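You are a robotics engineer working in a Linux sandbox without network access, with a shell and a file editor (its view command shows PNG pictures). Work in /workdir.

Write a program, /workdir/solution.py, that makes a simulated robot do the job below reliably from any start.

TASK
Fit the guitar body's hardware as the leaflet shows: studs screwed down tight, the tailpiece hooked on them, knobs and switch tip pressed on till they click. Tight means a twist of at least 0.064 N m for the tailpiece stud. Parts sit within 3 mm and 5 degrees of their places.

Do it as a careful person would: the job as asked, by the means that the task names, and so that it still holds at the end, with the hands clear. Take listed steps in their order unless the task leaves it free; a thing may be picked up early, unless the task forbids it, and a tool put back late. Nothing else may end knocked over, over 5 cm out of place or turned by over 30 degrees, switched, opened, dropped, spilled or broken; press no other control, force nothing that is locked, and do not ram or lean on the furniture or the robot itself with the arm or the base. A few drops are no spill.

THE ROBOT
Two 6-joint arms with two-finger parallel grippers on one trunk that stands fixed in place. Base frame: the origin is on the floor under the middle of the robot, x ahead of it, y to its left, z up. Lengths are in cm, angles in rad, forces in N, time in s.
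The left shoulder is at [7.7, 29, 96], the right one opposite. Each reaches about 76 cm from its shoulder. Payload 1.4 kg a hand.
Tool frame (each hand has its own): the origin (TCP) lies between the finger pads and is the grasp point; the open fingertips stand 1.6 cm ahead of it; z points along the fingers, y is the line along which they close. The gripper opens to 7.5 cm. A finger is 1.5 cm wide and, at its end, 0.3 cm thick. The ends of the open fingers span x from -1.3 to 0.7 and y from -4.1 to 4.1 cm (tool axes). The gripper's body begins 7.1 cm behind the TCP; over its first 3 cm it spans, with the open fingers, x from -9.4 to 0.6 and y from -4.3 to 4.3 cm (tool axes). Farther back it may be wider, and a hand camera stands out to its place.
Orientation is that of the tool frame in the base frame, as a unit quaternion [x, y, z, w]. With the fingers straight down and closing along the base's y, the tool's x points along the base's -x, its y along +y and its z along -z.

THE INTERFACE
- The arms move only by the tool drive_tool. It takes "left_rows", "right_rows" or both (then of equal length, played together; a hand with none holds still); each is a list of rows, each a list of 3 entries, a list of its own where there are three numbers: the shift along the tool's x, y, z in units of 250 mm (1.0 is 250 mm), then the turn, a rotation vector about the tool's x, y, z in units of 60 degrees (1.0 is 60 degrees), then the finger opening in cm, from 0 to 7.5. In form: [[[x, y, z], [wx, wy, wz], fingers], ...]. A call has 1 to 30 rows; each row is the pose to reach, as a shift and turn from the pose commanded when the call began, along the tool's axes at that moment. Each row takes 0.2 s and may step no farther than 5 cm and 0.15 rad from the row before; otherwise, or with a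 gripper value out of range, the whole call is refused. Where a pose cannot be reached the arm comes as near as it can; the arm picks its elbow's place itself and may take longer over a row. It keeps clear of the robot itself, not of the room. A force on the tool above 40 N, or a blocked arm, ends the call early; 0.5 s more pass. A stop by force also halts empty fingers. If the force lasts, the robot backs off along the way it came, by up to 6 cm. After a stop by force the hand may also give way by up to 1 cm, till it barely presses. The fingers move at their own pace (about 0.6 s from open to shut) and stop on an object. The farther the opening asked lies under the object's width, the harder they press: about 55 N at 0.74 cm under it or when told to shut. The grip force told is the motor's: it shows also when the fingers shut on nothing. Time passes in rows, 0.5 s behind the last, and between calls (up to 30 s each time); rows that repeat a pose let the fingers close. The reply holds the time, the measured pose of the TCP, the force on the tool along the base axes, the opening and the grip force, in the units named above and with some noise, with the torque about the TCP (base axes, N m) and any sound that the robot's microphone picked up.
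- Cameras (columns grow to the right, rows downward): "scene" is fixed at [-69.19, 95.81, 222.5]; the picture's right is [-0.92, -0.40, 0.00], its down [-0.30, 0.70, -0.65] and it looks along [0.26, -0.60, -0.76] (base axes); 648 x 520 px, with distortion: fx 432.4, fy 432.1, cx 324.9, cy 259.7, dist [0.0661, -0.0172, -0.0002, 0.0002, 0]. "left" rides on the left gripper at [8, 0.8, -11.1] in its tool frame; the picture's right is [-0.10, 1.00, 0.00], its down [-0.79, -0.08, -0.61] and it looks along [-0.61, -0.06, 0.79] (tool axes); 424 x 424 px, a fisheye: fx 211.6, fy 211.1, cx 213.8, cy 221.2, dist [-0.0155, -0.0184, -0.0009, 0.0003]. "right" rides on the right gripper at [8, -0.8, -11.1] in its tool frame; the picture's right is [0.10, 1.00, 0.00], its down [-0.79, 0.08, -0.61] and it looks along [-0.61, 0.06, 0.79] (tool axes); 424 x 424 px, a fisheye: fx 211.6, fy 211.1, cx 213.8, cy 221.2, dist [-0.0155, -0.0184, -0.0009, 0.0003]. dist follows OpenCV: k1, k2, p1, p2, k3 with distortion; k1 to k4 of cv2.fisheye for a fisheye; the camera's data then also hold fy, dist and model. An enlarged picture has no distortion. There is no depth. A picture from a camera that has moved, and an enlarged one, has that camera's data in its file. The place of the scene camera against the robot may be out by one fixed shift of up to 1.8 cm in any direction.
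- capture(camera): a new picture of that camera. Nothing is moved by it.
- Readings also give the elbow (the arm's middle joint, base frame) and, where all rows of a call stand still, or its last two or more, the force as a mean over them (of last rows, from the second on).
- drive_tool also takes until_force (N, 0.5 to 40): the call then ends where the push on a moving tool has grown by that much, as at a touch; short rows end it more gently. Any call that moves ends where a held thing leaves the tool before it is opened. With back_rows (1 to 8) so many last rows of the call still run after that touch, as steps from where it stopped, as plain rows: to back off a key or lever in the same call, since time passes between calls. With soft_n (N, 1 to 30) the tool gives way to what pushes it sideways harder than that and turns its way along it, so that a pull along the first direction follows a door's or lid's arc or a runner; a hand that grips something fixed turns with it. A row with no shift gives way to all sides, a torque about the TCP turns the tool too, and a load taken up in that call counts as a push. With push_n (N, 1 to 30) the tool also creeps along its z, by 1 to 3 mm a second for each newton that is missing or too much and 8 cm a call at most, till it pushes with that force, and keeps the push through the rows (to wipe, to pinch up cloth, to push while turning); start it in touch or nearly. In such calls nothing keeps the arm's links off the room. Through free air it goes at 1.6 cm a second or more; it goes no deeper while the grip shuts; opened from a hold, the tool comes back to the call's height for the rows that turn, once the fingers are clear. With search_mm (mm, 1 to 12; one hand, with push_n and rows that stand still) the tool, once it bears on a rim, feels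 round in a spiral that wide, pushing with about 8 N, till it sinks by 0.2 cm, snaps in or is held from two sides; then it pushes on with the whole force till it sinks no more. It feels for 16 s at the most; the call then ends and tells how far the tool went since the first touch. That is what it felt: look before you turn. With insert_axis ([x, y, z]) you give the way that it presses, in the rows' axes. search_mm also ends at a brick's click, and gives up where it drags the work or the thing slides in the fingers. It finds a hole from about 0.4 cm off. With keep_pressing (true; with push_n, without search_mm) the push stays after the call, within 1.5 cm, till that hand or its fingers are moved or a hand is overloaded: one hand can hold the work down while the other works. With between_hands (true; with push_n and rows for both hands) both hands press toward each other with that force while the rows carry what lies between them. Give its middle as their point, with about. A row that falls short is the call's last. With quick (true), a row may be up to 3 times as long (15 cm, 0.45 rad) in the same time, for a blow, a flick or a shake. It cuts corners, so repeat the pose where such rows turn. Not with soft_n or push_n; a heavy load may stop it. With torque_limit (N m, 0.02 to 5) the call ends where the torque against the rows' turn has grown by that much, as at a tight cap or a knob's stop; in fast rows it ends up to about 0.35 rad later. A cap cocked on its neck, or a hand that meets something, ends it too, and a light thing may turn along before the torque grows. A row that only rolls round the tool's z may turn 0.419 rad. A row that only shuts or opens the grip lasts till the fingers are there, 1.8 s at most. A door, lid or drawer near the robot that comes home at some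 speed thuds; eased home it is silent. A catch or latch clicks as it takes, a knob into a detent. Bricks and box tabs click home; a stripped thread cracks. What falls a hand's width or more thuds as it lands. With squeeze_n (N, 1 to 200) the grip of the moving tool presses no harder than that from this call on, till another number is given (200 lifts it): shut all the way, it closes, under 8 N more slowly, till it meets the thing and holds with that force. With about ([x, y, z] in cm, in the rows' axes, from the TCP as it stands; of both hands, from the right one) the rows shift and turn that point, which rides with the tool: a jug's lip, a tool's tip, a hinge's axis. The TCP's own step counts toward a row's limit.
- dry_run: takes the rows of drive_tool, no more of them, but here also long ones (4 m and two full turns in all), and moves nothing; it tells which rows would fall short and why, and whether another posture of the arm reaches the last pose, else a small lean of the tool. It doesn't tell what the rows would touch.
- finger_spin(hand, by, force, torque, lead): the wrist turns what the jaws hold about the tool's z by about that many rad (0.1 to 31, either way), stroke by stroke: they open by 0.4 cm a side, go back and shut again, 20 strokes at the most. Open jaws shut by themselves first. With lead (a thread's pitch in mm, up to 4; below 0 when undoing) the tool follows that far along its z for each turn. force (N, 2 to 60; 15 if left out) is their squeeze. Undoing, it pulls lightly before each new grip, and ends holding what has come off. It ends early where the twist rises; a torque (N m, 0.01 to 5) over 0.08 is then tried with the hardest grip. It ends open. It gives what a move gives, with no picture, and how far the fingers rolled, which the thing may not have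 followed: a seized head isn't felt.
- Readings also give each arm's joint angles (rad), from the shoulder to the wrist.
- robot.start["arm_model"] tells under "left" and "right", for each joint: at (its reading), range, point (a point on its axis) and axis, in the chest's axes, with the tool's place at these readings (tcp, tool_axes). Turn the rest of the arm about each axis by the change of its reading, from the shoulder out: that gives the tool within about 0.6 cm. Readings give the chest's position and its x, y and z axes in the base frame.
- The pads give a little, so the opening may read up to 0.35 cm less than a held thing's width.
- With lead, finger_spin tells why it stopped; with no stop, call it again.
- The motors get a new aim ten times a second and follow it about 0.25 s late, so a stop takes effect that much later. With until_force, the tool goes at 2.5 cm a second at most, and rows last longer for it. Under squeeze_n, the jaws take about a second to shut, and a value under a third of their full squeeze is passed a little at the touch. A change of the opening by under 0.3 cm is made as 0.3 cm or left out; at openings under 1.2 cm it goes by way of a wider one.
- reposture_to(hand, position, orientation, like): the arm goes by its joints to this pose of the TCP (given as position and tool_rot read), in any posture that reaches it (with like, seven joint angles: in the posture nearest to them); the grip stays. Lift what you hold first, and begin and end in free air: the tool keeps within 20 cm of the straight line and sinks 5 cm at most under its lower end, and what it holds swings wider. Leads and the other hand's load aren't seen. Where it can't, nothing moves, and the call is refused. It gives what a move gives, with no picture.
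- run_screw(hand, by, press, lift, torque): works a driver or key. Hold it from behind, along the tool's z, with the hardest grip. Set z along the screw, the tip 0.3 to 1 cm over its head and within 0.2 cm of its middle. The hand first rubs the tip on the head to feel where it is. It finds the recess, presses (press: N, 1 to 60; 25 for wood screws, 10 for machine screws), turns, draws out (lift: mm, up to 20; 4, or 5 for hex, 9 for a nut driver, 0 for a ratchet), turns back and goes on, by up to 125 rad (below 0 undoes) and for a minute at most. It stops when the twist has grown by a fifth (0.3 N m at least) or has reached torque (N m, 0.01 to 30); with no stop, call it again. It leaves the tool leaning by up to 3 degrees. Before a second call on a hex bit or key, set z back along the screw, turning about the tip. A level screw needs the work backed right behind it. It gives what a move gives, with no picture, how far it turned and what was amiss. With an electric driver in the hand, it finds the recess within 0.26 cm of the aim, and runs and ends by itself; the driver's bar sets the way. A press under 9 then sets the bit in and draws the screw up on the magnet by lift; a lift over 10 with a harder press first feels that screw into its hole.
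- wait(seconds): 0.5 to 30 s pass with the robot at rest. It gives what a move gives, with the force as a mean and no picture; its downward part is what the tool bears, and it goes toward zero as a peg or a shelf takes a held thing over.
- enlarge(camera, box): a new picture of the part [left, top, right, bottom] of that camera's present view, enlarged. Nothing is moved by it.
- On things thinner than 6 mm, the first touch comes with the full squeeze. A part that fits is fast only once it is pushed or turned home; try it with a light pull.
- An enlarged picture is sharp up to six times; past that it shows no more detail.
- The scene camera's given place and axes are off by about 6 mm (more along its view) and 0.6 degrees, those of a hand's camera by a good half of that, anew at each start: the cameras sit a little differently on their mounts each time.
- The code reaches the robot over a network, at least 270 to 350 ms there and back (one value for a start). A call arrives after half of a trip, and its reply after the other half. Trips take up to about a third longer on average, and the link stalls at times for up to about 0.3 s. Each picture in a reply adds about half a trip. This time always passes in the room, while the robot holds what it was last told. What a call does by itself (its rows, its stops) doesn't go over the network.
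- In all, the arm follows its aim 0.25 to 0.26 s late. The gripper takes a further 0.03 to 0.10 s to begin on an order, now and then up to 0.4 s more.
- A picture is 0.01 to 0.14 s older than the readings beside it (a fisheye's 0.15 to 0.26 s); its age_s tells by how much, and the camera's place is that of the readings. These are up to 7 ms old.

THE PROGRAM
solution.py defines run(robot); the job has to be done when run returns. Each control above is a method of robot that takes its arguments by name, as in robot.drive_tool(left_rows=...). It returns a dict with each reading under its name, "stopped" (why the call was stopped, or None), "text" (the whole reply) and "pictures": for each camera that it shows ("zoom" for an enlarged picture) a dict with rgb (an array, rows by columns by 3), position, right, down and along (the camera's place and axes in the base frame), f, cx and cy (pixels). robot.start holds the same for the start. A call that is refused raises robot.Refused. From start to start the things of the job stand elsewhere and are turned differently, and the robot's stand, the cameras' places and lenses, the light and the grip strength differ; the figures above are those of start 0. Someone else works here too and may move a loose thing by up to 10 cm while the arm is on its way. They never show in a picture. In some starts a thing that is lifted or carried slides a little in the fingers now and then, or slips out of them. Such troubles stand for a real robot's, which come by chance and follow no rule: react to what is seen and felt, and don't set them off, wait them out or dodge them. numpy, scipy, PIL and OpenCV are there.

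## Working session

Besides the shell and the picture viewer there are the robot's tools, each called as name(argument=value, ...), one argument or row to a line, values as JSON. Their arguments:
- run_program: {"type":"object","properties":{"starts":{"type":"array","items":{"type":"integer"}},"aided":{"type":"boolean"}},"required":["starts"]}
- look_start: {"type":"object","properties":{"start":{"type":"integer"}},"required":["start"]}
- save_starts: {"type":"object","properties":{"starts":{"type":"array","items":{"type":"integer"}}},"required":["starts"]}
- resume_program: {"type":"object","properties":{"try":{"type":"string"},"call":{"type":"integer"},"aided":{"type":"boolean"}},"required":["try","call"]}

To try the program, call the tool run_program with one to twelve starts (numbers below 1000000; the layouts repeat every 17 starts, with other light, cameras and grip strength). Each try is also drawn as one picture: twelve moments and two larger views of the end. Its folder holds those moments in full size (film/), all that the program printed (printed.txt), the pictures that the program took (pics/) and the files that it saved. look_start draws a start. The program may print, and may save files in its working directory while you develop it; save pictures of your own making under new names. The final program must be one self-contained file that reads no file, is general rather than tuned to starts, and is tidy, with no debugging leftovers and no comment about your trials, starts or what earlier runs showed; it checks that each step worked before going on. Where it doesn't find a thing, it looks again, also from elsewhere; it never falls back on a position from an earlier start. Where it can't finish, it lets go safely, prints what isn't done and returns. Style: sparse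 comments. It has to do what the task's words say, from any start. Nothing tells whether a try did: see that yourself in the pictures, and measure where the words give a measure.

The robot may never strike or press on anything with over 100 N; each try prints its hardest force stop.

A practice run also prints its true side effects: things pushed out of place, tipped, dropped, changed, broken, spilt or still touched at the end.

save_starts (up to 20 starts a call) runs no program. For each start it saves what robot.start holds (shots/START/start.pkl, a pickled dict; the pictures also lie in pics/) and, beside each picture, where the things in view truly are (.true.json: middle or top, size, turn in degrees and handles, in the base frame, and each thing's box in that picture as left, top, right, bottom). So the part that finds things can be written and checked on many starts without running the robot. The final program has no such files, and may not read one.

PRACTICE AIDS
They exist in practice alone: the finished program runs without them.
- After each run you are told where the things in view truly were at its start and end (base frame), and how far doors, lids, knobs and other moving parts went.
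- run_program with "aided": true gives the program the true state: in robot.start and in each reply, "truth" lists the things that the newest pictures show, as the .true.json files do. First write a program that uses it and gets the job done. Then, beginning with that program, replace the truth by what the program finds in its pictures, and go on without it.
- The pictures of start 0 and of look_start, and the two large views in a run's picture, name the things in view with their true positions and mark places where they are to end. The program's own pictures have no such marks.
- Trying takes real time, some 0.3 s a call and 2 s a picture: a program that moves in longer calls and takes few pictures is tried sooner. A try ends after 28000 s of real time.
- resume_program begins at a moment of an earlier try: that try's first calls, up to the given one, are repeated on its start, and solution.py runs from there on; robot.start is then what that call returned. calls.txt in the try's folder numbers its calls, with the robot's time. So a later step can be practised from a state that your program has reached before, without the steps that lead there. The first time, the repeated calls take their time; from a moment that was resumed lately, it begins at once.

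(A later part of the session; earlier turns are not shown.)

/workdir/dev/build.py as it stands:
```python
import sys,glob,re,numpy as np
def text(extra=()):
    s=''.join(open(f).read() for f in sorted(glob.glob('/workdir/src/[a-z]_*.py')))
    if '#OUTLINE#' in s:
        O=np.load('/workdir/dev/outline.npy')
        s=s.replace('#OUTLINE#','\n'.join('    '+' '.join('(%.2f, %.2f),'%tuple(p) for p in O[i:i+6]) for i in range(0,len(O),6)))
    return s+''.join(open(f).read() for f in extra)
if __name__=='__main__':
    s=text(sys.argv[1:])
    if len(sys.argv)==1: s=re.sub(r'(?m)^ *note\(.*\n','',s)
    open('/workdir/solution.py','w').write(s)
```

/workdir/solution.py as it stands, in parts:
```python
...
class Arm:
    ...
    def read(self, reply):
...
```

```bash
cd /workdir; cat src/f_arm.py src/j_bench.py
```

```text
# ---------------------------------------------------------------- arms

SLACK = np.array([6, 25, 14, 13, 13, 13]) / 1000     # half of each joint's dead band
SAG = np.array([0, -4, -1, -1, 0, 0]) / 1000         # its middle
SUBSETS = [np.flatnonzero([k >> j & 1 for j in range(6)]) for k in range(1, 64)]


class Fingers:
    """The outline of the fingertips in the tool frame."""

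    def __init__(self, width):
        self.half = width / 2

    def edges(self, eye):
        outer = np.vstack([stroke([0.62, 0.31, 1.3], [0.58, 0.72, -0.9], Y, 0.15),
                           stroke([0.59, 0.07, 1.57], [0.59, 0.25, 1.57], Z, 0.04)])
        inner = np.vstack([stroke([0.45, 0.014, 1.6], [-0.55, 0.014, 1.6], -Y, 0.2),
                           stroke([-1.1, 0.02, 1.15], [-3.4, 0.07, -1.9], -Y, 0.4)])
        return np.vstack([shifted(np.vstack([outer, inner]) if self.half - side * eye[1] > 0.5 else outer,
                                  [0, self.half]) * [1, side, 1] for side in (-1, 1)])

    def points(self):
        """Points all over the hand, its camera and the wrist."""
        z = np.array([1.7, 1.3, 0.9, 0.45, 0, -0.6, -1.2, -2, -2.8, -3.6, -4.4, -5.2, -6])
        back, thick = np.interp(z, [-7.1, -1.2, 1.7], [-9.4, -3, -0.75]), np.interp(z, [-6, -1.2, 1.7], [1.6, 0.8, 0.3])
        finger = np.vstack([np.c_[x + 0 * z, self.half + y * thick, z] for x in (back, 0.65) for y in (0, 1)]
                           + [np.c_[x * back, self.half + thick, z][::2] for x in (0, 0.5)])
        body = [loop(rounded(10, width, 0) - [4.4, 0], z, step)[:, 0] for z, width, step in
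                ((-7.1, 9, 1.2), (-10, 11, 1.5), (-14, 9, 4), (-19, 8, 4), (-26, 8, 4))]
        camera = [(x, y, z) for x, z in ((4, -10.5), (7, -10), (8.5, -10.8), (9.8, -11.8), (10.5, -14))
                  for y in np.linspace(-2.5, 2.5, 5)]
        return np.vstack([finger, finger * [1, -1, 1], camera] + body)

    def hulls(self):
        levels = [(1.62, -0.8, 0.3), (-1.15, -3.0, 0.8), (-7.2, -9.4, 4.0)]
        rings = [np.array([(x, self.half + y, z) for x in (0.66, back) for y in (0, thick)])
                 for z, back, thick in levels]
        fingers = [np.vstack(rings[k:k + 2]) * [1, side, 1] for k in (0, 1) for side in (-1, 1)]
        return fingers + [np.array([(x, y, z) for x in (1.2, -9.4) for y in (-7, 7) for z in (-6.6, -16)])]


class Arm:
    def __init__(self, robot, side, base):
        self.robot, self.side, self.grip, self.held, self.heard = robot, side, 7.5, None, ''
        self.chain = Chain(robot.start['arm_model'][side], robot.start['chest position'])
        self.cal = Calibration(self.chain, base)
        self.q, self.way = np.array(robot.start[side + '_joint angles'])[JOINTS], np.zeros(6)
        self.read(robot.start)
        self.aim, self.edges, self.adrift = self.q.copy(), SAG + np.outer([-1, 1], SLACK), False
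        self.lens = robot.start['pictures'][side]
        self.mount = inv(self.chain.tool(self.q)) @ frame([self.lens[k] for k in ('right', 'down', 'along')],
                                                         self.lens['position'])

    def call(self, control, **arguments):
        try:
            return getattr(self.robot, control)(**arguments)
        except self.robot.Refused as refusal:
            raise Trouble('the robot refused a call (%s)' % refusal) from refusal

    def read(self, reply):
        q = np.array(reply[self.side + '_joint angles'])[JOINTS]
        T, J, _ = self.chain.forward(q)
        q += J[:3].T @ np.linalg.solve(J[:3] @ J[:3].T + 800 * np.eye(3), reply[self.side + '_position'] - T[:3, 3])
        self.q = q
        self.width, self.twist = reply[self.side + '_gripper_width'], reply[self.side + '_torque'][2]
        self.heard += str(reply.get('heard') or '')
        return reply

    @property
    def tool(self):
        return self.cal.predict(self.q, self.way)[0]

    @property
    def camera(self):
        return self.tool @ self.mount

    def send(self, aims, **options):
        """Commands a list of joint angles, in as many rows and calls as they need."""
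        steps = [self.aim]
        for aim in aims:
            d = gap(self.chain.tool(steps[-1]), self.chain.tool(aim))
            count = max(norm(d[:3]) / 4.5, norm(d[3:]) / (0.42 if options.get('quick') else 0.135))
            steps += list(np.linspace(steps[-1], aim, int(count) + 2)[1:])
        for first in range(1, len(steps), 30):
            origin = inv(self.chain.tool(self.aim))
            shifts = [origin @ self.chain.tool(aim) for aim in steps[first:first + 30]]
            rows = [[list(D[:3, 3] / 25), list(log(D[:3, :3]) * 3 / np.pi), self.grip] for D in shifts]
            reply = self.read(self.call('drive_tool', **{self.side + '_rows': rows}, **options))
            self.aim, short = steps[first:first + 30][-1], re.search(r'out of reach.*?row (\d+)', reply['text'])
            if reply['stopped']:
                self.aim, self.adrift = self.q.copy(), True
                break
            if short:
                self.aim, self.adrift = steps[first + int(short[1]) - 1], True
                raise Trouble('the %s arm fell short' % self.side)
        return reply

    def anchor(self):
        """Commands the aim outright, since after a stop the commanded pose is known only roughly."""
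        aim = self.q + np.clip(self.aim - self.q, *self.edges)
        T = self.chain.tool(aim)
        with suppress(Trouble):
            self.read(self.call('reposture_to', hand=self.side, position=list(T[:3, 3]),
                                orientation=list(Rotation.from_matrix(T[:3, :3]).as_quat()),
                                like=list(np.insert(aim, 2, 0))))
            self.aim, self.adrift = aim, False

    def follow(self, path, hold=2, free=True, **options):
        """Moves freely along joint angles, each joint led by its dead band, and eases off at the end."""
        start, last, way, aims = self.q, self.q, np.zeros(6), []
        for q in path:
            moving = abs(q - last) > 0.001
            turned = np.where(moving, np.sign(q - last), way)
            lead = np.where(turned > 0, self.edges[1], np.where(turned < 0, self.edges[0], self.aim - self.q))
            if (turned != way).any():
                aims.append(last + lead - turned * 0.3 * SLACK)
            way, last = turned, np.where(moving, q, last)
            aims.append(last + lead)
        self.way = np.where(way, way, self.way)
        reply = self.send(aims + aims[-1:] * hold + [aims[-1] - 0.5 * way * SLACK], **options)
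        short = last - self.q
        if not free:
            return reply
        if reply['stopped'] or abs(short).max() > 0.06:
            self.send([self.q + np.clip(self.aim - self.q, *self.edges)])
            self.adrift = True
            raise Trouble('the %s arm was held up (%s)' % (self.side, reply['stopped']))
        stuck = abs(self.q - start) < 0.0008
        change = np.where(stuck, way * 0.002 + short * 0.4, short * 0.4)
        self.edges += np.array([way < 0, way > 0]) * np.clip(change, -0.005, 0.005)
        self.edges = np.clip(self.edges, SAG + np.outer([-2, 0.1], SLACK), SAG + np.outer([-0.1, 2], SLACK))
        return reply

    def reach(self, T, near, way):
        q = self.cal.solve(T, near, way)
        if q is None or self.chain.room(q) < 0:
            raise Trouble('a pose is out of reach')
        return q

    def path(self, T, step=2.5):
        """Joint angles along a straight line."""
        here = self.tool
        d, path = gap(here, T), [self.q]
        for share in np.linspace(0, 1, int(max(norm(d[:3]), 28 * norm(d[3:])) / step) + 2)[1:]:
            q = self.reach(moved(here, share * d), path[-1], self.way)
            way = np.where(abs(q - self.q) > 0.004, np.sign(q - self.q), self.way)
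            path.append(self.reach(moved(here, share * d), q, way))
        return path[1:]

    def line(self, T, step=2.5, **options):
        return self.follow(self.path(T, step), **options)

    def settle(self, T, within, point=(0, 0, 0), tries=12):
        """Nudges the joints that help most, until a point of the tool is in place.

        within holds the errors allowed: along x, y, z in cm, and about them in degrees.
        """
        within = np.r_[within[:3], np.radians(within[3:])]
        for _ in range(tries):
            here, J = self.cal.predict(self.q, self.way)
            scale = lever(here[:3, :3] @ point) / within[:, None]
            error, J = scale @ gap(here, T), scale @ J
            if norm(error) < 1:
                return True
            best = np.inf
            for joints in SUBSETS:
                A = J[:, joints]
                step = np.linalg.solve(A.T @ A + 100 * np.eye(len(joints)), A.T @ error)
                cost = norm(error - A @ step) ** 2 + norm(A * 0.0015) ** 2
                if cost < best and abs(step).min() > 0.0005:
                    best, change = cost, np.bincount(joints, step, 6)
            if best == np.inf:
                return True
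            lash = -self.cal.x[18:24] * (np.sign(change) - self.way) * (change != 0)
            self.follow([self.q + np.sign(change) * np.maximum(abs(change + lash), 0.0011)], hold=1)
        return False

    def push(self, T, force, point):
        """Bears with a force on what holds a point of the tool near the pose T."""
        q = self.path(T)[-1]
        here, J = self.cal.predict(q, self.way)
        bend = (lever(here[:3, :3] @ point) @ J)[:3].T @ force / 100 / STIFFNESS
        aim = q + SAG + bend + np.clip(3 * bend, -SLACK, SLACK)
        return self.send(list(np.linspace(self.aim, aim, 4)[1:]) + [aim] * 2)

    def relax(self):
        self.send(list(np.linspace(self.aim, self.q + SAG, 4)[1:]) + [self.q + SAG])

    def feel(self, T, within, point, tries=3):
        """Settles where something may be in the way, which must not be taken for the joints' friction."""
        edges = self.edges.copy()
        try:
            return self.settle(T, within, point, tries)
        finally:
            self.edges = edges

    def jaws(self, width, **options):
        self.grip = width
        return self.send([self.aim] * 3, **options)

    def picture(self, at=None, span=3.0, fingers=True):
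        """The whole view, or the part of it that is span cm wide about a point."""
        if at is None:
            picture = self.call('capture', camera=self.side)['pictures'][self.side]
        else:
            whole = Shot(self.lens, self.camera)
            half = np.clip(whole.scale(at) * span / 2, 12, 130)
            u = np.clip(whole.project(at), half, whole.size - half)
            box = [int(round(v)) for v in np.r_[u - half, u + half]]
            picture = self.call('enlarge', camera=self.side, box=box)['pictures']['zoom']
        shot = Shot(picture, self.camera)
        for hull in Fingers(self.width).hulls() if fingers else ():
            shot.block(apply(self.tool, hull), 3)
        return shot


class Bench:
    """Both arms, what they know of the bench, and how they get about over it."""

    def __init__(self, robot):
        self.robot, self.body, self.things = robot, Body(), []
        self.ground = Relief.bare(self.body)
        self.left, self.right = self.arms = [Arm(robot, side, pose([-42, 0, -78.4])) for side in ('left', 'right')]
        self.busy, self.blind = self.left, 0

    def other(self, arm):
        return self.right if arm is self.left else self.left

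    def relief(self, but=None):
        solids = [shape.points + np.r_[at, 0] for at, shape in self.body.fittings]
        for thing in self.things:
            if thing is not but and not thing.arm:
                shape = thing.part.shape
                solids += [apply(thing.T, solid.points) for solid in getattr(shape, 'solids', [shape])]
        return self.ground.plus(solids)

    def strain(self, arm, poses, opening, relief, load=0):
        """How awkward each tool pose is for an arm: infinite where the arm can't safely take it."""
        H, points = poses.reshape(-1, 4, 4), Fingers(0).points()
        opening, sides = np.broadcast_to(opening, poses.shape[:-2]).ravel(), (Fingers(1).points() - points)[:, 1:2]
        cost, q, down = np.full(len(H), np.inf), np.zeros((len(H), 6)), H[:, 2, 2] < -0.5
        q[down] = arm.cal.postures(H[down])
        room = np.minimum(arm.chain.room(q[down]), arm.chain.room(arm.cal.postures(raised(H[down], 2.5))) + 0.02)
        cost[down] = 2 * pinch(room, 0.06, 0.3)
        back = norm(points - 1.7 * Z, axis=1)
        tips = back < 5.5
        for i in np.array_split(np.flatnonzero(cost < np.inf), 1 + len(H) // 4000):
            P, camera = placed(H[i], points) + sides * (opening[i, None] * H[i, :3, 1])[:, None], H[i] @ arm.mount
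            cost[i] += 9 * pinch(arm.chain.apart(q[i], Fingers(4).points()[::3]), 1.3, 5)
            if load:
                cost[i] += 5 * pinch(arm.chain.apart(arm.chain.bearing(q[i], load), Fingers(4).points()[::3]), 0, 3)
            cost[i] += 2 * pinch((relief.clearance(P[:, ~tips], 0.7) / back[~tips]).min(1, initial=1), 0.03, 0.12)
            for within, price in ((0.1, np.inf), (0.2, 1.5), (0.4, 1), (0.7, 0.5)):
                cost[i] += np.where(relief.clearance(P[:, tips], within).min(1, initial=1) < 0.02, price, 0)
            C = unit(placed(inv(camera), self.body.rim[::6]))
            seen = (C[..., 2] > 0.62) & (C[..., 1] < 0.55 * abs(C[..., 0]) - 0.1)
            cost[i] += 1.5 * pinch(seen.mean(1), 0, 0.3)
        return cost.reshape(poses.shape[:-2])

    def travel(self, arm, T, margin=1.5):
        """Moves by the joints, lifted as far as it takes to pass over everything."""
        if arm.adrift:
            arm.anchor()
        goal, points = arm.cal.posture(T), Fingers(arm.width).points()
        if arm.held:
            points = np.vstack([points, apply(arm.held.G, arm.held.part.shape.points)])
        relief = self.relief().cluttered(max(T[:3, 3], arm.tool[:3, 3], key=lambda p: p[0]))
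        n = int(max(norm(T[:3, 3] - arm.tool[:3, 3]) / 3, abs(goal - arm.q).max() / 0.1)) + 2
        path = np.linspace(arm.q, goal, n)
        poses = np.array([arm.cal.predict(q, 0)[0] for q in path])
        lift = np.clip(margin - relief.clearance(placed(poses, points), 1.2).min(1), 0, 10)
        lift = np.maximum(lift, np.maximum(np.r_[lift[1:], 0], np.r_[0, lift[:-1]]))
        lift = np.minimum(np.maximum.accumulate(lift), np.maximum.accumulate(lift[::-1])[::-1])
        up, down = np.arange(0, lift[0] - 0.3, 2.5), np.arange(0, lift[-1] - 0.3, 2.5)[::-1]
        i = np.r_[np.zeros(len(up), int), np.arange(n), np.full(len(down), n - 1)]
        shift = np.outer(np.r_[up, lift, down], Z)
        low, high = arm.chain.range.T
        for _ in range(4):
            way = path[i] + arm.cal.postures(pose(shift) @ poses[i]) - arm.cal.postures(poses[i])
            way = np.clip(way, low + [0.03, 0.03, 0.35, 0.03, 0.03, 0.03], high - 0.03)
            shift[:, 0] += np.maximum(3.3 - arm.chain.apart(way, points), 0)
        arm.follow(np.vstack([way[1:-1], goal]))

    def park(self, arm):
        q = arm.chain.postures(pose([25, 50 if arm is self.left else -50, 98], DOWN))
        if abs(q - arm.q).max() > 0.1:
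            self.travel(arm, arm.cal.predict(q, 0)[0], 4)

    def use(self, arm):
        """Clears the way for an arm and, the first time, lets it find its bearings."""
        self.busy = arm
        self.park(self.other(arm))
        if not arm.cal.sightings:
            self.calibrate(arm)

    def viewpoint(self, arm, point, distance, radius, avoid=()):
        """An easy pose that has the surroundings of a point in clear view, from another side than some eyes."""
        R = facing(*combinations(range(-180, 180, 15), range(-48, 31, 6), (-20, 0, 20)))
        relief, options = self.relief().cluttered(point), []
        around = apply(inv(arm.cal.stand), point + ring(radius, 0, 6)[:, 0])
        for price, back, off, aside in ((0, 1, 10, 0), (1, 1, 0, 25), (1, 1, 0, -25), (1.5, 1.35, 10, 0),
                                        (2, 1.35, 0, 25), (2, 1.35, 0, -25), (3.5, 1.8, 10, 0)):
            if all(cost > price + 3 for cost, _ in options):
                rays = R @ turn(Y, -off) @ turn(X, aside) @ Z
                eyes = point - back * distance * rays
                H = pose(eyes - R @ arm.mount[:3, 3], R)
                cost = price + self.strain(arm, raised(H, -1), arm.width, relief) + 4 * (1 + rays[:, 2])
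                cost += 0.5 * abs(R[:, 2, 1]) + 0.1 * norm(arm.cal.postures(H) - arm.q, axis=1)
                cost += sum(4 * relief.hides(point + up * Z + 0 * rays, eyes) for up in (0.1, 0.5))
                sights = np.linspace(around, apply(inv(arm.cal.stand), eyes)[:, None], 16)[2:]
                cost += 15 * (arm.chain.off_robot(sights).min(0) < 0.8).mean(1)
                cost += sum(4 * pinch(angle(-rays, eye - point), 0, 35) for eye in avoid)
                options.append((cost.min(), H[cost.argmin()]))
        cost, H = min(options, key=lambda o: o[0])
        if cost == np.inf:
            raise Trouble('a spot is out of sight')
        return H

    def view(self, arm, *targets):
        """The whole view and close-ups of (point, span), with their poses put right by the body."""
        shots = [arm.picture()] + [arm.picture(point, span) for point, span in targets]
        self.sight(arm, shots)
        return shots

    def landmarks(self, shots):
        """The parts that are fast on the body and plain to see, and the pictures with all other parts masked."""
        marks, masked = [], copy.deepcopy(shots)
        for thing in self.things:
            if thing.part in LANDMARKS and thing.fitted and thing.home is not None:
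                marks.append(Placed(thing.part.shape, thing.home))
            else:
                for shot in masked:
                    shot.block(thing.points)
        return marks, masked

    def align(self, shape, shots, doubt, pivot, mean=np.eye(4)):
        """Fits edges of the body to pictures, from as far off as the doubt about its pose allows."""
        corners = np.vstack([lever(np.array([x, y, 0]) - pivot)[:2] for x in (-9, 9) for y in (-12, 12)])
        T, reach = mean, 2.5 * np.sqrt(np.diag(corners @ doubt @ corners.T).max())
        if reach > 0.9:
            reaches = np.geomspace(min(reach, 4), 0.4, 5)
            T = Fit(Sketch(self.body.outline), T, shots[:1], doubt, reaches, pivot, Shot.teal).T
        return Fit(shape, T, shots, doubt, np.geomspace(np.clip(reach, 0.3, 0.7), 0.08, 4), pivot, mean=mean)

    def sight(self, arm, shots):
        """Corrects the arm's calibration, and the pictures' poses, by the edges of the body and the mat."""
        tool, (marks, masked) = arm.tool, self.landmarks(shots)
        fit = self.align(Sketch(self.body.edges, marks), masked, arm.cal.doubt(arm.q, arm.way), tool[:3, 3])
        note('sight', arm, fit, masked)
        if fit.support < 0.35:
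            self.blind += len(fit.hits) > 100
            return False
        arm.cal.learn(arm.q, arm.way, inv(fit.T) @ tool, fit.info)
        self.blind = 0
        for shot in shots:
            shot.T = arm.camera
        return True

    def find_body(self, arm):
        side = 1 if arm is self.left else -1
        for x, y in ((37, 9), (31, 4), (43, 18), (26, -2), (30, 20)):
            q = arm.chain.postures(pose([x, y * side, 96], facing(5 - 40 * side, -4)))
            arm.follow(np.linspace(arm.q, q, 2 + int(abs(q - arm.q).max() / 0.08))[1:])
            shot = arm.picture()
            share, T = body_in(shot, self.body)
            if share > 0.3:
                arm.cal.restart(inv(T) @ arm.cal.base)
                if not self.other(arm).cal.sightings:
                    self.other(arm).cal.restart(arm.cal.base)
                shot.T = arm.camera
                if self.sight(arm, [shot]):
                    return
        raise Trouble('the body is not in sight')

    def find_fingers(self, arm):
        """Finds where the camera truly sits on the hand."""
        tool = arm.tool
        shots = [arm.picture(apply(tool, [0, side * 3.9, 0.3]), 4.2, fingers=False) for side in (-1, 1)]
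        fit = Fit(Fingers(arm.width), tool, shots, [0.5, 0.3, 0.6] + [0.005] * 3, np.geomspace(0.7, 0.03, 8),
                  arm.camera[:3, 3], lambda shot: -100 * np.log(shot.rgb[..., 1] + 10))
        note('fingers', arm, fit, shots)
        if fit.support > 0.5:
            arm.mount = inv(fit.T) @ tool @ arm.mount
            arm.cal.sightings = [(q, way, T @ inv(tool) @ fit.T, W) for q, way, T, W in arm.cal.sightings]
            arm.cal.learn(*arm.cal.sightings[-1])
        return fit.support > 0.5

    def calibrate(self, arm):
        if not arm.held:
            arm.jaws(7.5)
        self.find_body(arm)
        side, found = 1 if arm is self.left else -1, bool(arm.held)
        for p, yaw, tilt in (([-4, 2, 9], -40, -12), ([-6, 6 * side, 5], -70, -20), ([-3, 5 * side, 6], 10, -35),
                             ([-9, 4 * side, 5], -20, 10), ([-8, 8 * side, 6], 30, -25)):
            H = pose(p, facing(yaw * side, tilt))
            q = arm.cal.postures(H)
            if arm.chain.room(q) > 0.1 and arm.chain.apart(q, Fingers(7.5).points()) > 4:
                self.travel(arm, H, 3)
                self.view(arm)
                found = found or self.find_fingers(arm)

    def shift(self, D):
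        """Moves the mat and what lies beside the body, which stay behind when the body is pushed."""
        self.body.mat = carried(D, self.body.mat)
        for thing in self.things:
            if not thing.arm and thing.centre[2] < -1:
                thing.T = D @ thing.T

    def slippage(self, arm, shot):
        """The shift and turn of the body over the mat that a picture shows."""
        pivot, (marks, masked), doubt = arm.tool[:3, 3], self.landmarks([shot]), arm.cal.doubt(arm.q, arm.way)
        mat = Fit(Sketch(self.body.mat_edges), np.eye(4), masked, doubt, np.geomspace(0.5, 0.08, 4), pivot)
        play = spread(np.eye(4), [0.5, 0.5, 0, 0, 0, 1.5]) @ lever(pivot).T
        doubt = inv(mat.info + inv(doubt)) + arm.cal.NOISE + lever(pivot) @ play
        top = self.align(Sketch(self.body.own_edges, marks), masked, doubt, pivot, mat.T)
        note('trace', self, top, mat, play @ inv(doubt) @ top.x)
        return play @ inv(doubt) @ top.x * (top.support > 0.35 and len(top.hits) > 200 and mat.support > 0.6)

    def trace(self, arm):
        """Looks from above whether the work has pushed the body, and makes up for it."""
        eyes = []
        for _ in range(3):
            self.travel(arm, self.viewpoint(arm, np.zeros(3), 30, 14, eyes))
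            eyes.append(arm.camera[:3, 3])
            slip = self.slippage(arm, arm.picture())
            if norm(slip[:2]) + 14 * abs(slip[5]) < 0.2:
                return
            D = inv(moved(np.eye(4), slip))
            self.shift(D)
            for each in self.arms:
                each.cal.shift(D)

    def reorient(self, arm):
        """Finds the body anew after it has been lost from sight."""
        self.travel(arm, raised(arm.tool, 5))
        q, before = arm.q, arm.tool
        for each in self.arms:
            each.cal.restart(each.cal.base)
        self.calibrate(arm)
        D = arm.cal.predict(q, 0)[0] @ inv(before)
        self.shift(pose(D[:3, 3] * [1, 1, 0], turn(Z, heading(D[:3, 0]))))
```

```bash
cd /workdir; python3 dev/build.py; python3 dev/lint.py; cp solution.py dev/final_v4.py; rm -rf dev/src_v4; cp -r src dev/src_v4; grep -n "note(" solution.py; python3 -c "import ast;ast.parse(open('solution.py').read())"; wc -l solution.py
```

```text
unused def run
2216 solution.py
```

run_program(
  starts=[125,126,127],
)

```text
start 125: the program ran to its end; ended at 1770 s after 949 calls; force stops 0; side effects: none; picture: runs/081_start125/film.png
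truly, at the start (base frame, cm): soapbar pickup middle [60.6, -10.7, 75.1], turned -96.0 degrees; soapbar pickup middle [48.7, -13.1, 75.1], turned 44.0 degrees; tailpiece middle [53.8, 39.4, 77.0], turned -90.0 degrees; bridge middle [53.8, 44.7, 76.9], turned -90.0 degrees; tailpiece stud middle [28.8, 44.7, 74.6], turned 27.0 degrees; control knob middle [57.1, -20.9, 74.8], turned -115.0 degrees; control knob middle [26.3, -13.3, 74.8], turned -99.0 degrees; control knob middle [30.8, -27.6, 74.8], turned -28.0 degrees; bass ukulele neck middle [34.0, -54.5, 75.4], turned -90.0 degrees; purple power lead middle [33.7, 67.5, 74.3]; parts board middle [47.3, 42.2, 75.1], turned -90.0 degrees; purple power plug middle [43.5, 63.5, 74.6], turned -90.0 degrees; knob board middle [36.5, -16.5, 74.8], turned -90.0 degrees; purple power plug middle [43.5, 71.5, 74.6], turned -90.0 degrees; orange patch plug middle [43.6, 78.5, 74.7], turned -90.0 degrees; guitar body middle [44.5, 13.0, 77.3], turned -90.0 degrees
truly, at the end (base frame, cm): soapbar pickup middle [44.5, 12.6, 78.3], turned -90.0 degrees; soapbar pickup middle [44.5, 3.8, 78.3], turned 90.0 degrees; tailpiece middle [44.5, 21.9, 79.1], turned -90.0 degrees; bridge middle [44.6, 17.2, 79.7], turned -90.0 degrees; tailpiece stud middle [40.4, 21.8, 78.6], turned 58.0 degrees; tailpiece stud middle [48.6, 21.8, 78.6], turned 98.0 degrees; control knob middle [34.9, 25.8, 79.5], turned -83.0 degrees; control knob middle [35.3, 15.2, 79.5], turned -156.0 degrees; control knob middle [33.3, 20.4, 79.5], turned -50.0 degrees; switch tip middle [35.5, 0.5, 80.1], turned 8.0 degrees; bass ukulele neck middle [34.0, -54.5, 75.4], turned -90.0 degrees; purple power lead middle [33.7, 67.5, 74.3]; parts board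 middle [47.3, 42.2, 75.1], turned -90.0 degrees; purple power plug middle [43.5, 63.5, 74.6], turned -90.0 degrees; purple power plug middle [43.5, 71.5, 74.6], turned -90.0 degrees; orange patch plug middle [43.6, 78.5, 74.7], turned -90.0 degrees
Trying again: the pickup is gone
All the hardware is fitted.

start 126: the program ran to its end; ended at 1591 s after 866 calls; force stops 0; side effects: none; picture: runs/081_start126/film.png
truly, at the start (base frame, cm): soapbar pickup middle [53.7, -20.2, 75.1], turned -81.0 degrees; soapbar pickup middle [64.0, -25.7, 75.1], turned -36.0 degrees; tailpiece middle [56.5, 29.1, 77.0], turned -90.0 degrees; bridge middle [56.5, 34.5, 76.9], turned -90.0 degrees; tailpiece stud middle [31.5, 35.6, 74.6], turned -41.0 degrees; tailpiece stud middle [32.5, 26.4, 74.6], turned 38.0 degrees; control knob middle [42.1, -36.8, 75.8], turned 175.0 degrees; control knob middle [32.6, -26.5, 75.8], turned -108.0 degrees; control knob middle [57.6, -35.4, 74.8], turned 18.0 degrees; switch tip middle [35.4, -16.9, 74.6], turned -149.0 degrees; guitar body middle [49.5, 3.0, 77.3], turned -90.0 degrees; knob board middle [37.4, -30.2, 74.8], turned -99.0 degrees; parts board middle [50.0, 32.0, 75.1], turned -90.0 degrees
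truly, at the end (base frame, cm): soapbar pickup middle [49.5, -6.2, 78.3], turned -90.0 degrees; soapbar pickup middle [49.5, 2.6, 78.3], turned -90.0 degrees; tailpiece middle [49.4, 11.9, 79.1], turned -90.0 degrees; bridge middle [49.5, 7.2, 79.7], turned -90.0 degrees; tailpiece stud middle [53.6, 11.8, 78.6], turned 96.0 degrees; tailpiece stud middle [45.4, 11.8, 78.6], turned 76.0 degrees; control knob middle [38.3, 10.4, 79.5], turned 177.0 degrees; control knob middle [40.3, 5.2, 79.5], turned -49.0 degrees; control knob middle [39.9, 15.8, 79.5], turned 23.0 degrees; switch tip middle [40.5, -9.5, 80.1], turned -151.0 degrees; purple power lead middle [38.7, 57.5, 74.3]; bass ukulele neck middle [39.0, -64.5, 75.4], turned -90.0 degrees; knob board middle [37.4, -30.2, 74.8], turned -99.0 degrees; purple power plug middle [48.5, 53.5, 74.6], turned -90.0 degrees; purple power plug middle [48.5, 61.5, 74.6], turned -90.0 degrees; orange patch plug middle [48.6, 68.5, 74.7], turned -90.0 degrees
All the hardware is fitted.

start 127: the program ran to its end; ended at 2100 s after 1093 calls; force stops 0; side effects: none; picture: runs/081_start127/film.png
truly, at the start (base frame, cm): soapbar pickup middle [45.9, -30.0, 75.1], turned -84.0 degrees; soapbar pickup middle [50.0, -41.5, 75.1], turned -29.0 degrees; tailpiece middle [45.1, 18.0, 77.0], turned -90.0 degrees; bridge middle [45.1, 23.3, 76.9], turned -90.0 degrees; tailpiece stud middle [21.1, 20.1, 74.6], turned 104.0 degrees; tailpiece stud middle [46.4, 30.1, 74.6], turned 26.0 degrees; control knob middle [30.1, -41.8, 75.8], turned 125.0 degrees; control knob middle [25.6, -47.7, 74.8], turned 162.0 degrees; control knob middle [36.5, -39.9, 74.8], turned -110.0 degrees; switch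 tip middle [22.9, -45.0, 74.4], turned 82.0 degrees; guitar body middle [34.5, -7.0, 77.3], turned -90.0 degrees; knob board middle [23.7, -37.6, 74.8], turned -83.0 degrees; parts board middle [38.6, 20.8, 75.1], turned -90.0 degrees; leaflet middle [67.8, -11.2, 87.3], turned -97.0 degrees
truly, at the end (base frame, cm): soapbar pickup middle [34.5, -16.2, 78.3], turned -90.0 degrees; soapbar pickup middle [34.5, -7.4, 78.3], turned -90.0 degrees; tailpiece middle [34.6, 1.9, 79.1], turned -90.0 degrees; bridge middle [34.6, -2.8, 79.7], turned 90.0 degrees; tailpiece stud middle [38.6, 1.8, 78.6], turned 91.0 degrees; tailpiece stud middle [30.4, 1.8, 78.6], turned 27.0 degrees; control knob middle [23.3, 0.4, 79.5], turned 155.0 degrees; control knob middle [25.3, -4.8, 79.5], turned -155.0 degrees; control knob middle [25.0, 5.8, 79.5], turned -34.0 degrees; switch tip middle [25.5, -19.5, 80.1], turned 100.0 degrees; purple power lead middle [23.7, 47.5, 74.3]; purple power plug middle [33.5, 51.5, 74.6], turned -90.0 degrees; orange patch plug middle [33.6, 58.5, 74.7], turned -90.0 degrees; knob board middle [23.7, -37.6, 74.8], turned -83.0 degrees; bass ukulele neck middle [24.0, -74.5, 75.4], turned -90.0 degrees; pedalboard middle [46.9, 70.0, 78.1], turned -90.0 degrees
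Trying again: the tailpiece did not go on
Trying again: the left arm was held up (stopped in row 5 (left hand): the held thing left the tool; the commanded pose is now the measured one)
Trying again: the bridge is not seen in its place
All the hardware is fitted.
```

View /workdir/runs/081_start127/film.png

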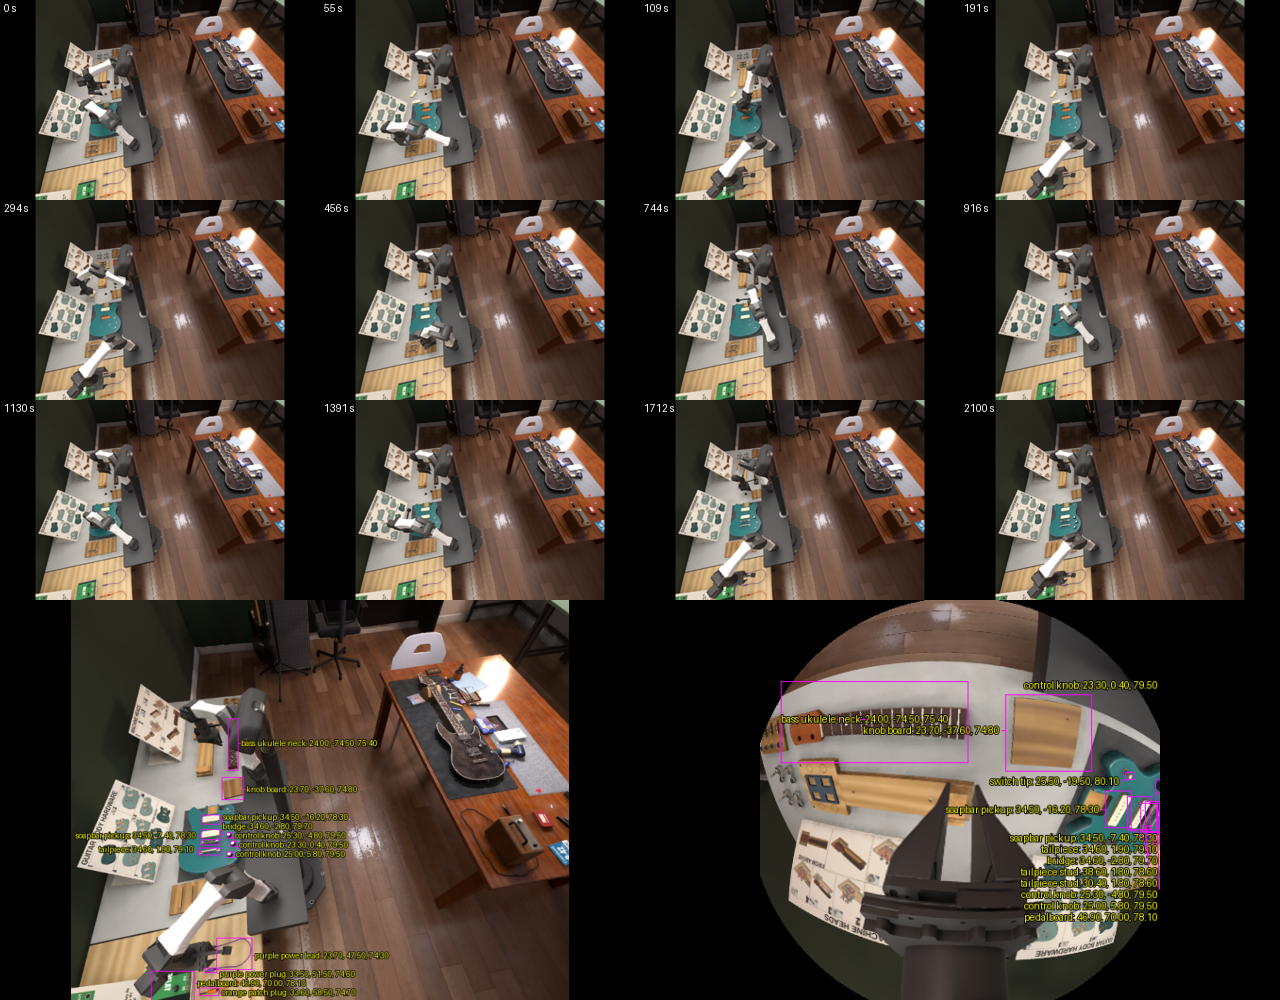

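```bash
cd /workdir; ls runs/081_start127; grep -n -i "left the tool\|thud\|stopped" runs/081_start127/calls.txt | head -20; wc -l runs/081_start127/calls.txt; head -5 runs/081_start127/calls.txt
```

```text
calls.txt
film
film.png
pics
printed.txt
solution.py
1093 runs/081_start127/calls.txt
1 3.5 s drive_tool
2 5.0 s drive_tool
3 9.1 s drive_tool
4 9.4 s capture
5 13.0 s drive_tool
```

```bash
cd /workdir; cat dev/zs.py; ls runs/081_start127/pics | wc -l; awk '{print $1,$2,$4}' runs/081_start127/calls.txt | grep -v drive_tool | awk '$2>1080 && $2<1420' | tr '\n' ';'; ls runs/081_start127/pics | head
```

```text
import cv2, numpy as np, glob, sys, os
os.chdir('/workdir/runs/%s/pics'%sys.argv[1]); a,b=int(sys.argv[2]),int(sys.argv[3]); kind=sys.argv[4] if len(sys.argv)>4 else 'zoom'
fs=sorted(glob.glob('*.png'), key=lambda f:int(f.split('_')[0]))
fs=[f for f in fs if a<=int(f.split('_')[0])<=b and (('zoom' in f)==(kind=='zoom'))]
print(len(fs)); ims=[]; n=8 if kind=='zoom' else 5; w=1536//n
for f in fs:
    im=cv2.resize(cv2.imread(f),(w,w),interpolation=cv2.INTER_AREA)
    cv2.putText(im,f.split('_')[0],(3,15),0,0.5,(0,255,255),1)
    ims.append(im)
while len(ims)%n: ims.append(ims[0]*0)
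cv2.imwrite('/tmp/m.png',np.vstack([np.hstack(ims[i:i+n]) for i in range(0,len(ims),n)]))
616
519 1082.5 capture;520 1083.0 enlarge;539 1114.9 capture;540 1115.4 enlarge;546 1125.4 capture;547 1126.0 enlarge;566 1158.1 capture;567 1158.6 enlarge;574 1170.1 capture;575 1170.6 enlarge;593 1200.7 capture;594 1201.3 enlarge;597 1205.7 capture;598 1206.2 enlarge;600 1211.0 capture;601 1211.5 enlarge;608 1228.6 capture;610 1232.7 capture;611 1233.3 enlarge;614 1241.4 capture;615 1241.9 enlarge;622 1253.9 enlarge;624 1258.0 capture;625 1258.6 enlarge;630 1266.3 capture;631 1266.9 enlarge;650 1298.5 capture;651 1299.1 enlarge;657 1309.0 capture;658 1309.6 enlarge;674 1336.0 capture;675 1336.6 enlarge;682 1348.3 capture;683 1348.9 enlarge;702 1380.5 capture;703 1381.2 enlarge;706 1385.7 capture;707 1386.3 enlarge;709 1391.1 capture;711 1397.8 capture;712 1398.4 enlarge;715 1405.3 capture;716 1405.9 enlarge;000_left.json
000_left.png
000_right.json
000_right.png
000_scene.json
000_scene.png
005_left.json
005_left.png
008_left.json
008_left.png
```

```bash
cd /workdir; python3 dev/zs.py 081_start127 380 740
```

```text
31
```

View /tmp/m.png

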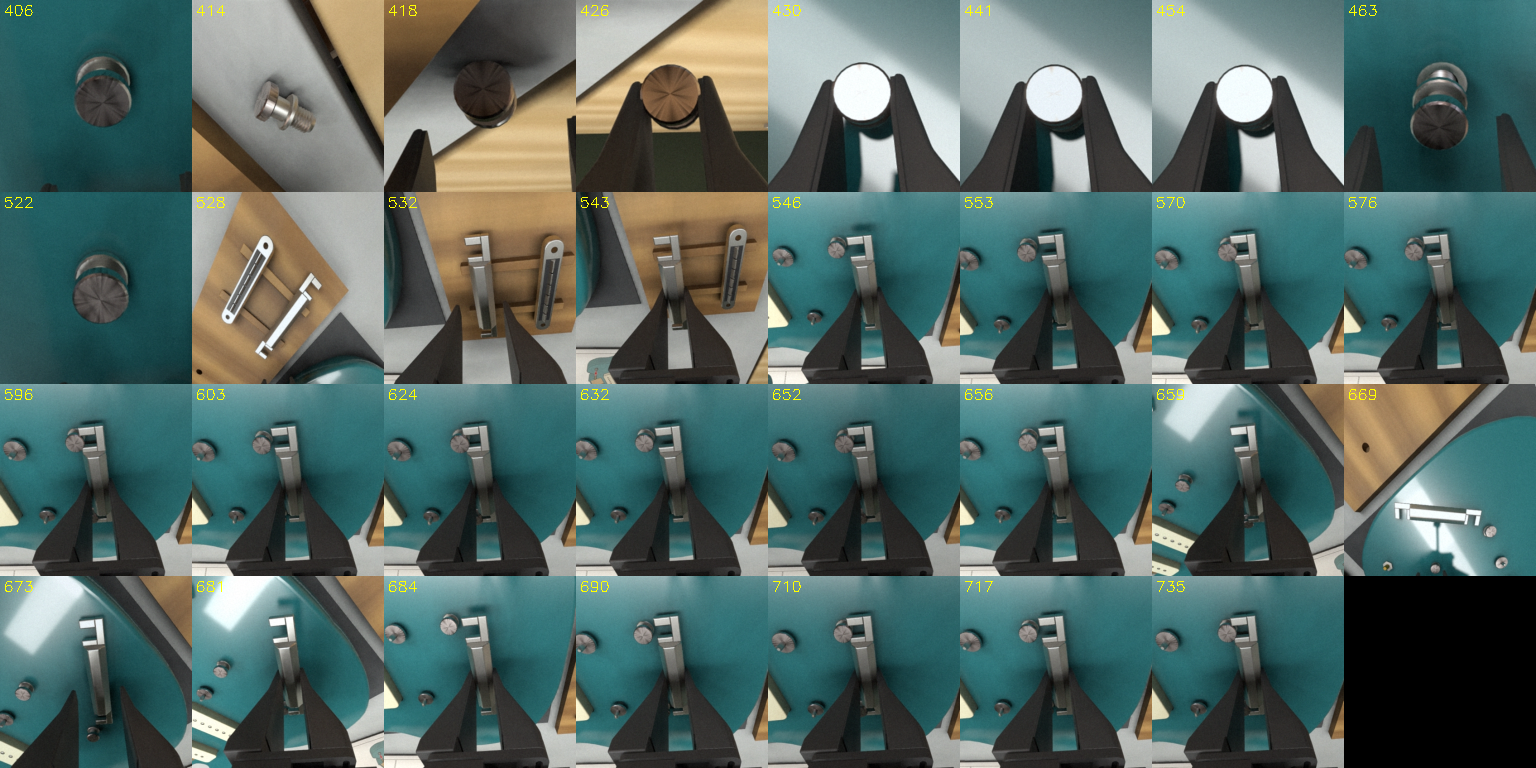

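```bash
cd /workdir; python3 dev/zs.py 081_start127 740 960; grep -c . runs/081_start127/printed.txt; cat runs/081_start127/printed.txt
```

```text
32
4
Trying again: the tailpiece did not go on
Trying again: the left arm was held up (stopped in row 5 (left hand): the held thing left the tool; the commanded pose is now the measured one)
Trying again: the bridge is not seen in its place
All the hardware is fitted.
```

View /tmp/m.png

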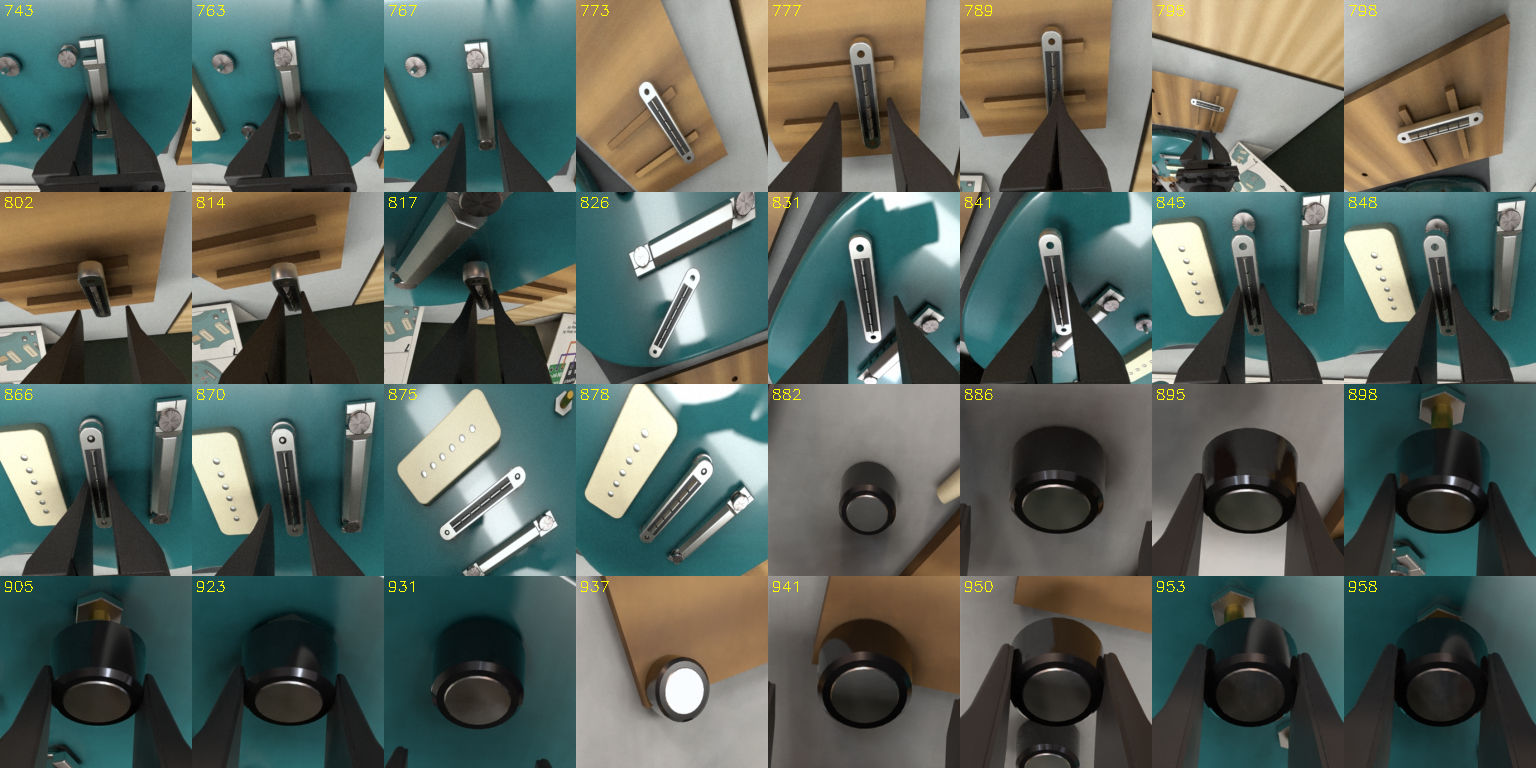

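```bash
cd /workdir; python3 - <<'E'
import cv2,numpy as np,glob
ims=[]
for n in (798,826,831,875,878,773):
    f=glob.glob('runs/081_start127/pics/%d_zoom*.png'%n)[0]
    im=cv2.imread(f); print(im.shape)
    ims.append(cv2.resize(im,(640,640),interpolation=cv2.INTER_CUBIC))
cv2.imwrite('/tmp/m.png',np.vstack([np.hstack(ims[:3]),np.hstack(ims[3:])]))
E
cat runs/081_start127/pics/000_scene.json | head -30; ls shots | head -30; ls shots/0 shots/0/pics
```

```text
(424, 424, 3)
(424, 424, 3)
(424, 424, 3)
(424, 424, 3)
(424, 424, 3)
(424, 424, 3)
{"position": [-9.6, 62.27, 205.63], "right": [-0.9838, 0.1792, 0.0], "down": [0.151, 0.8291, -0.5383], "along": [-0.0965, -0.5296, -0.8427], "f": 352.2, "cx": 324.9, "cy": 259.7, "fy": 352.0, "dist": [0.0661, -0.0172, -0.0002, 0.0002, 0], "model": "radial", "age_s": 0.053}0
1
10
11
12
13
14
15
16
2
3
4
5
6
7
8
9
shots/0:
pics
start.pkl

shots/0/pics:
000_left.json
000_left.png
000_left.true.json
000_right.json
000_right.png
000_right.true.json
000_scene.json
000_scene.png
000_scene.true.json
```

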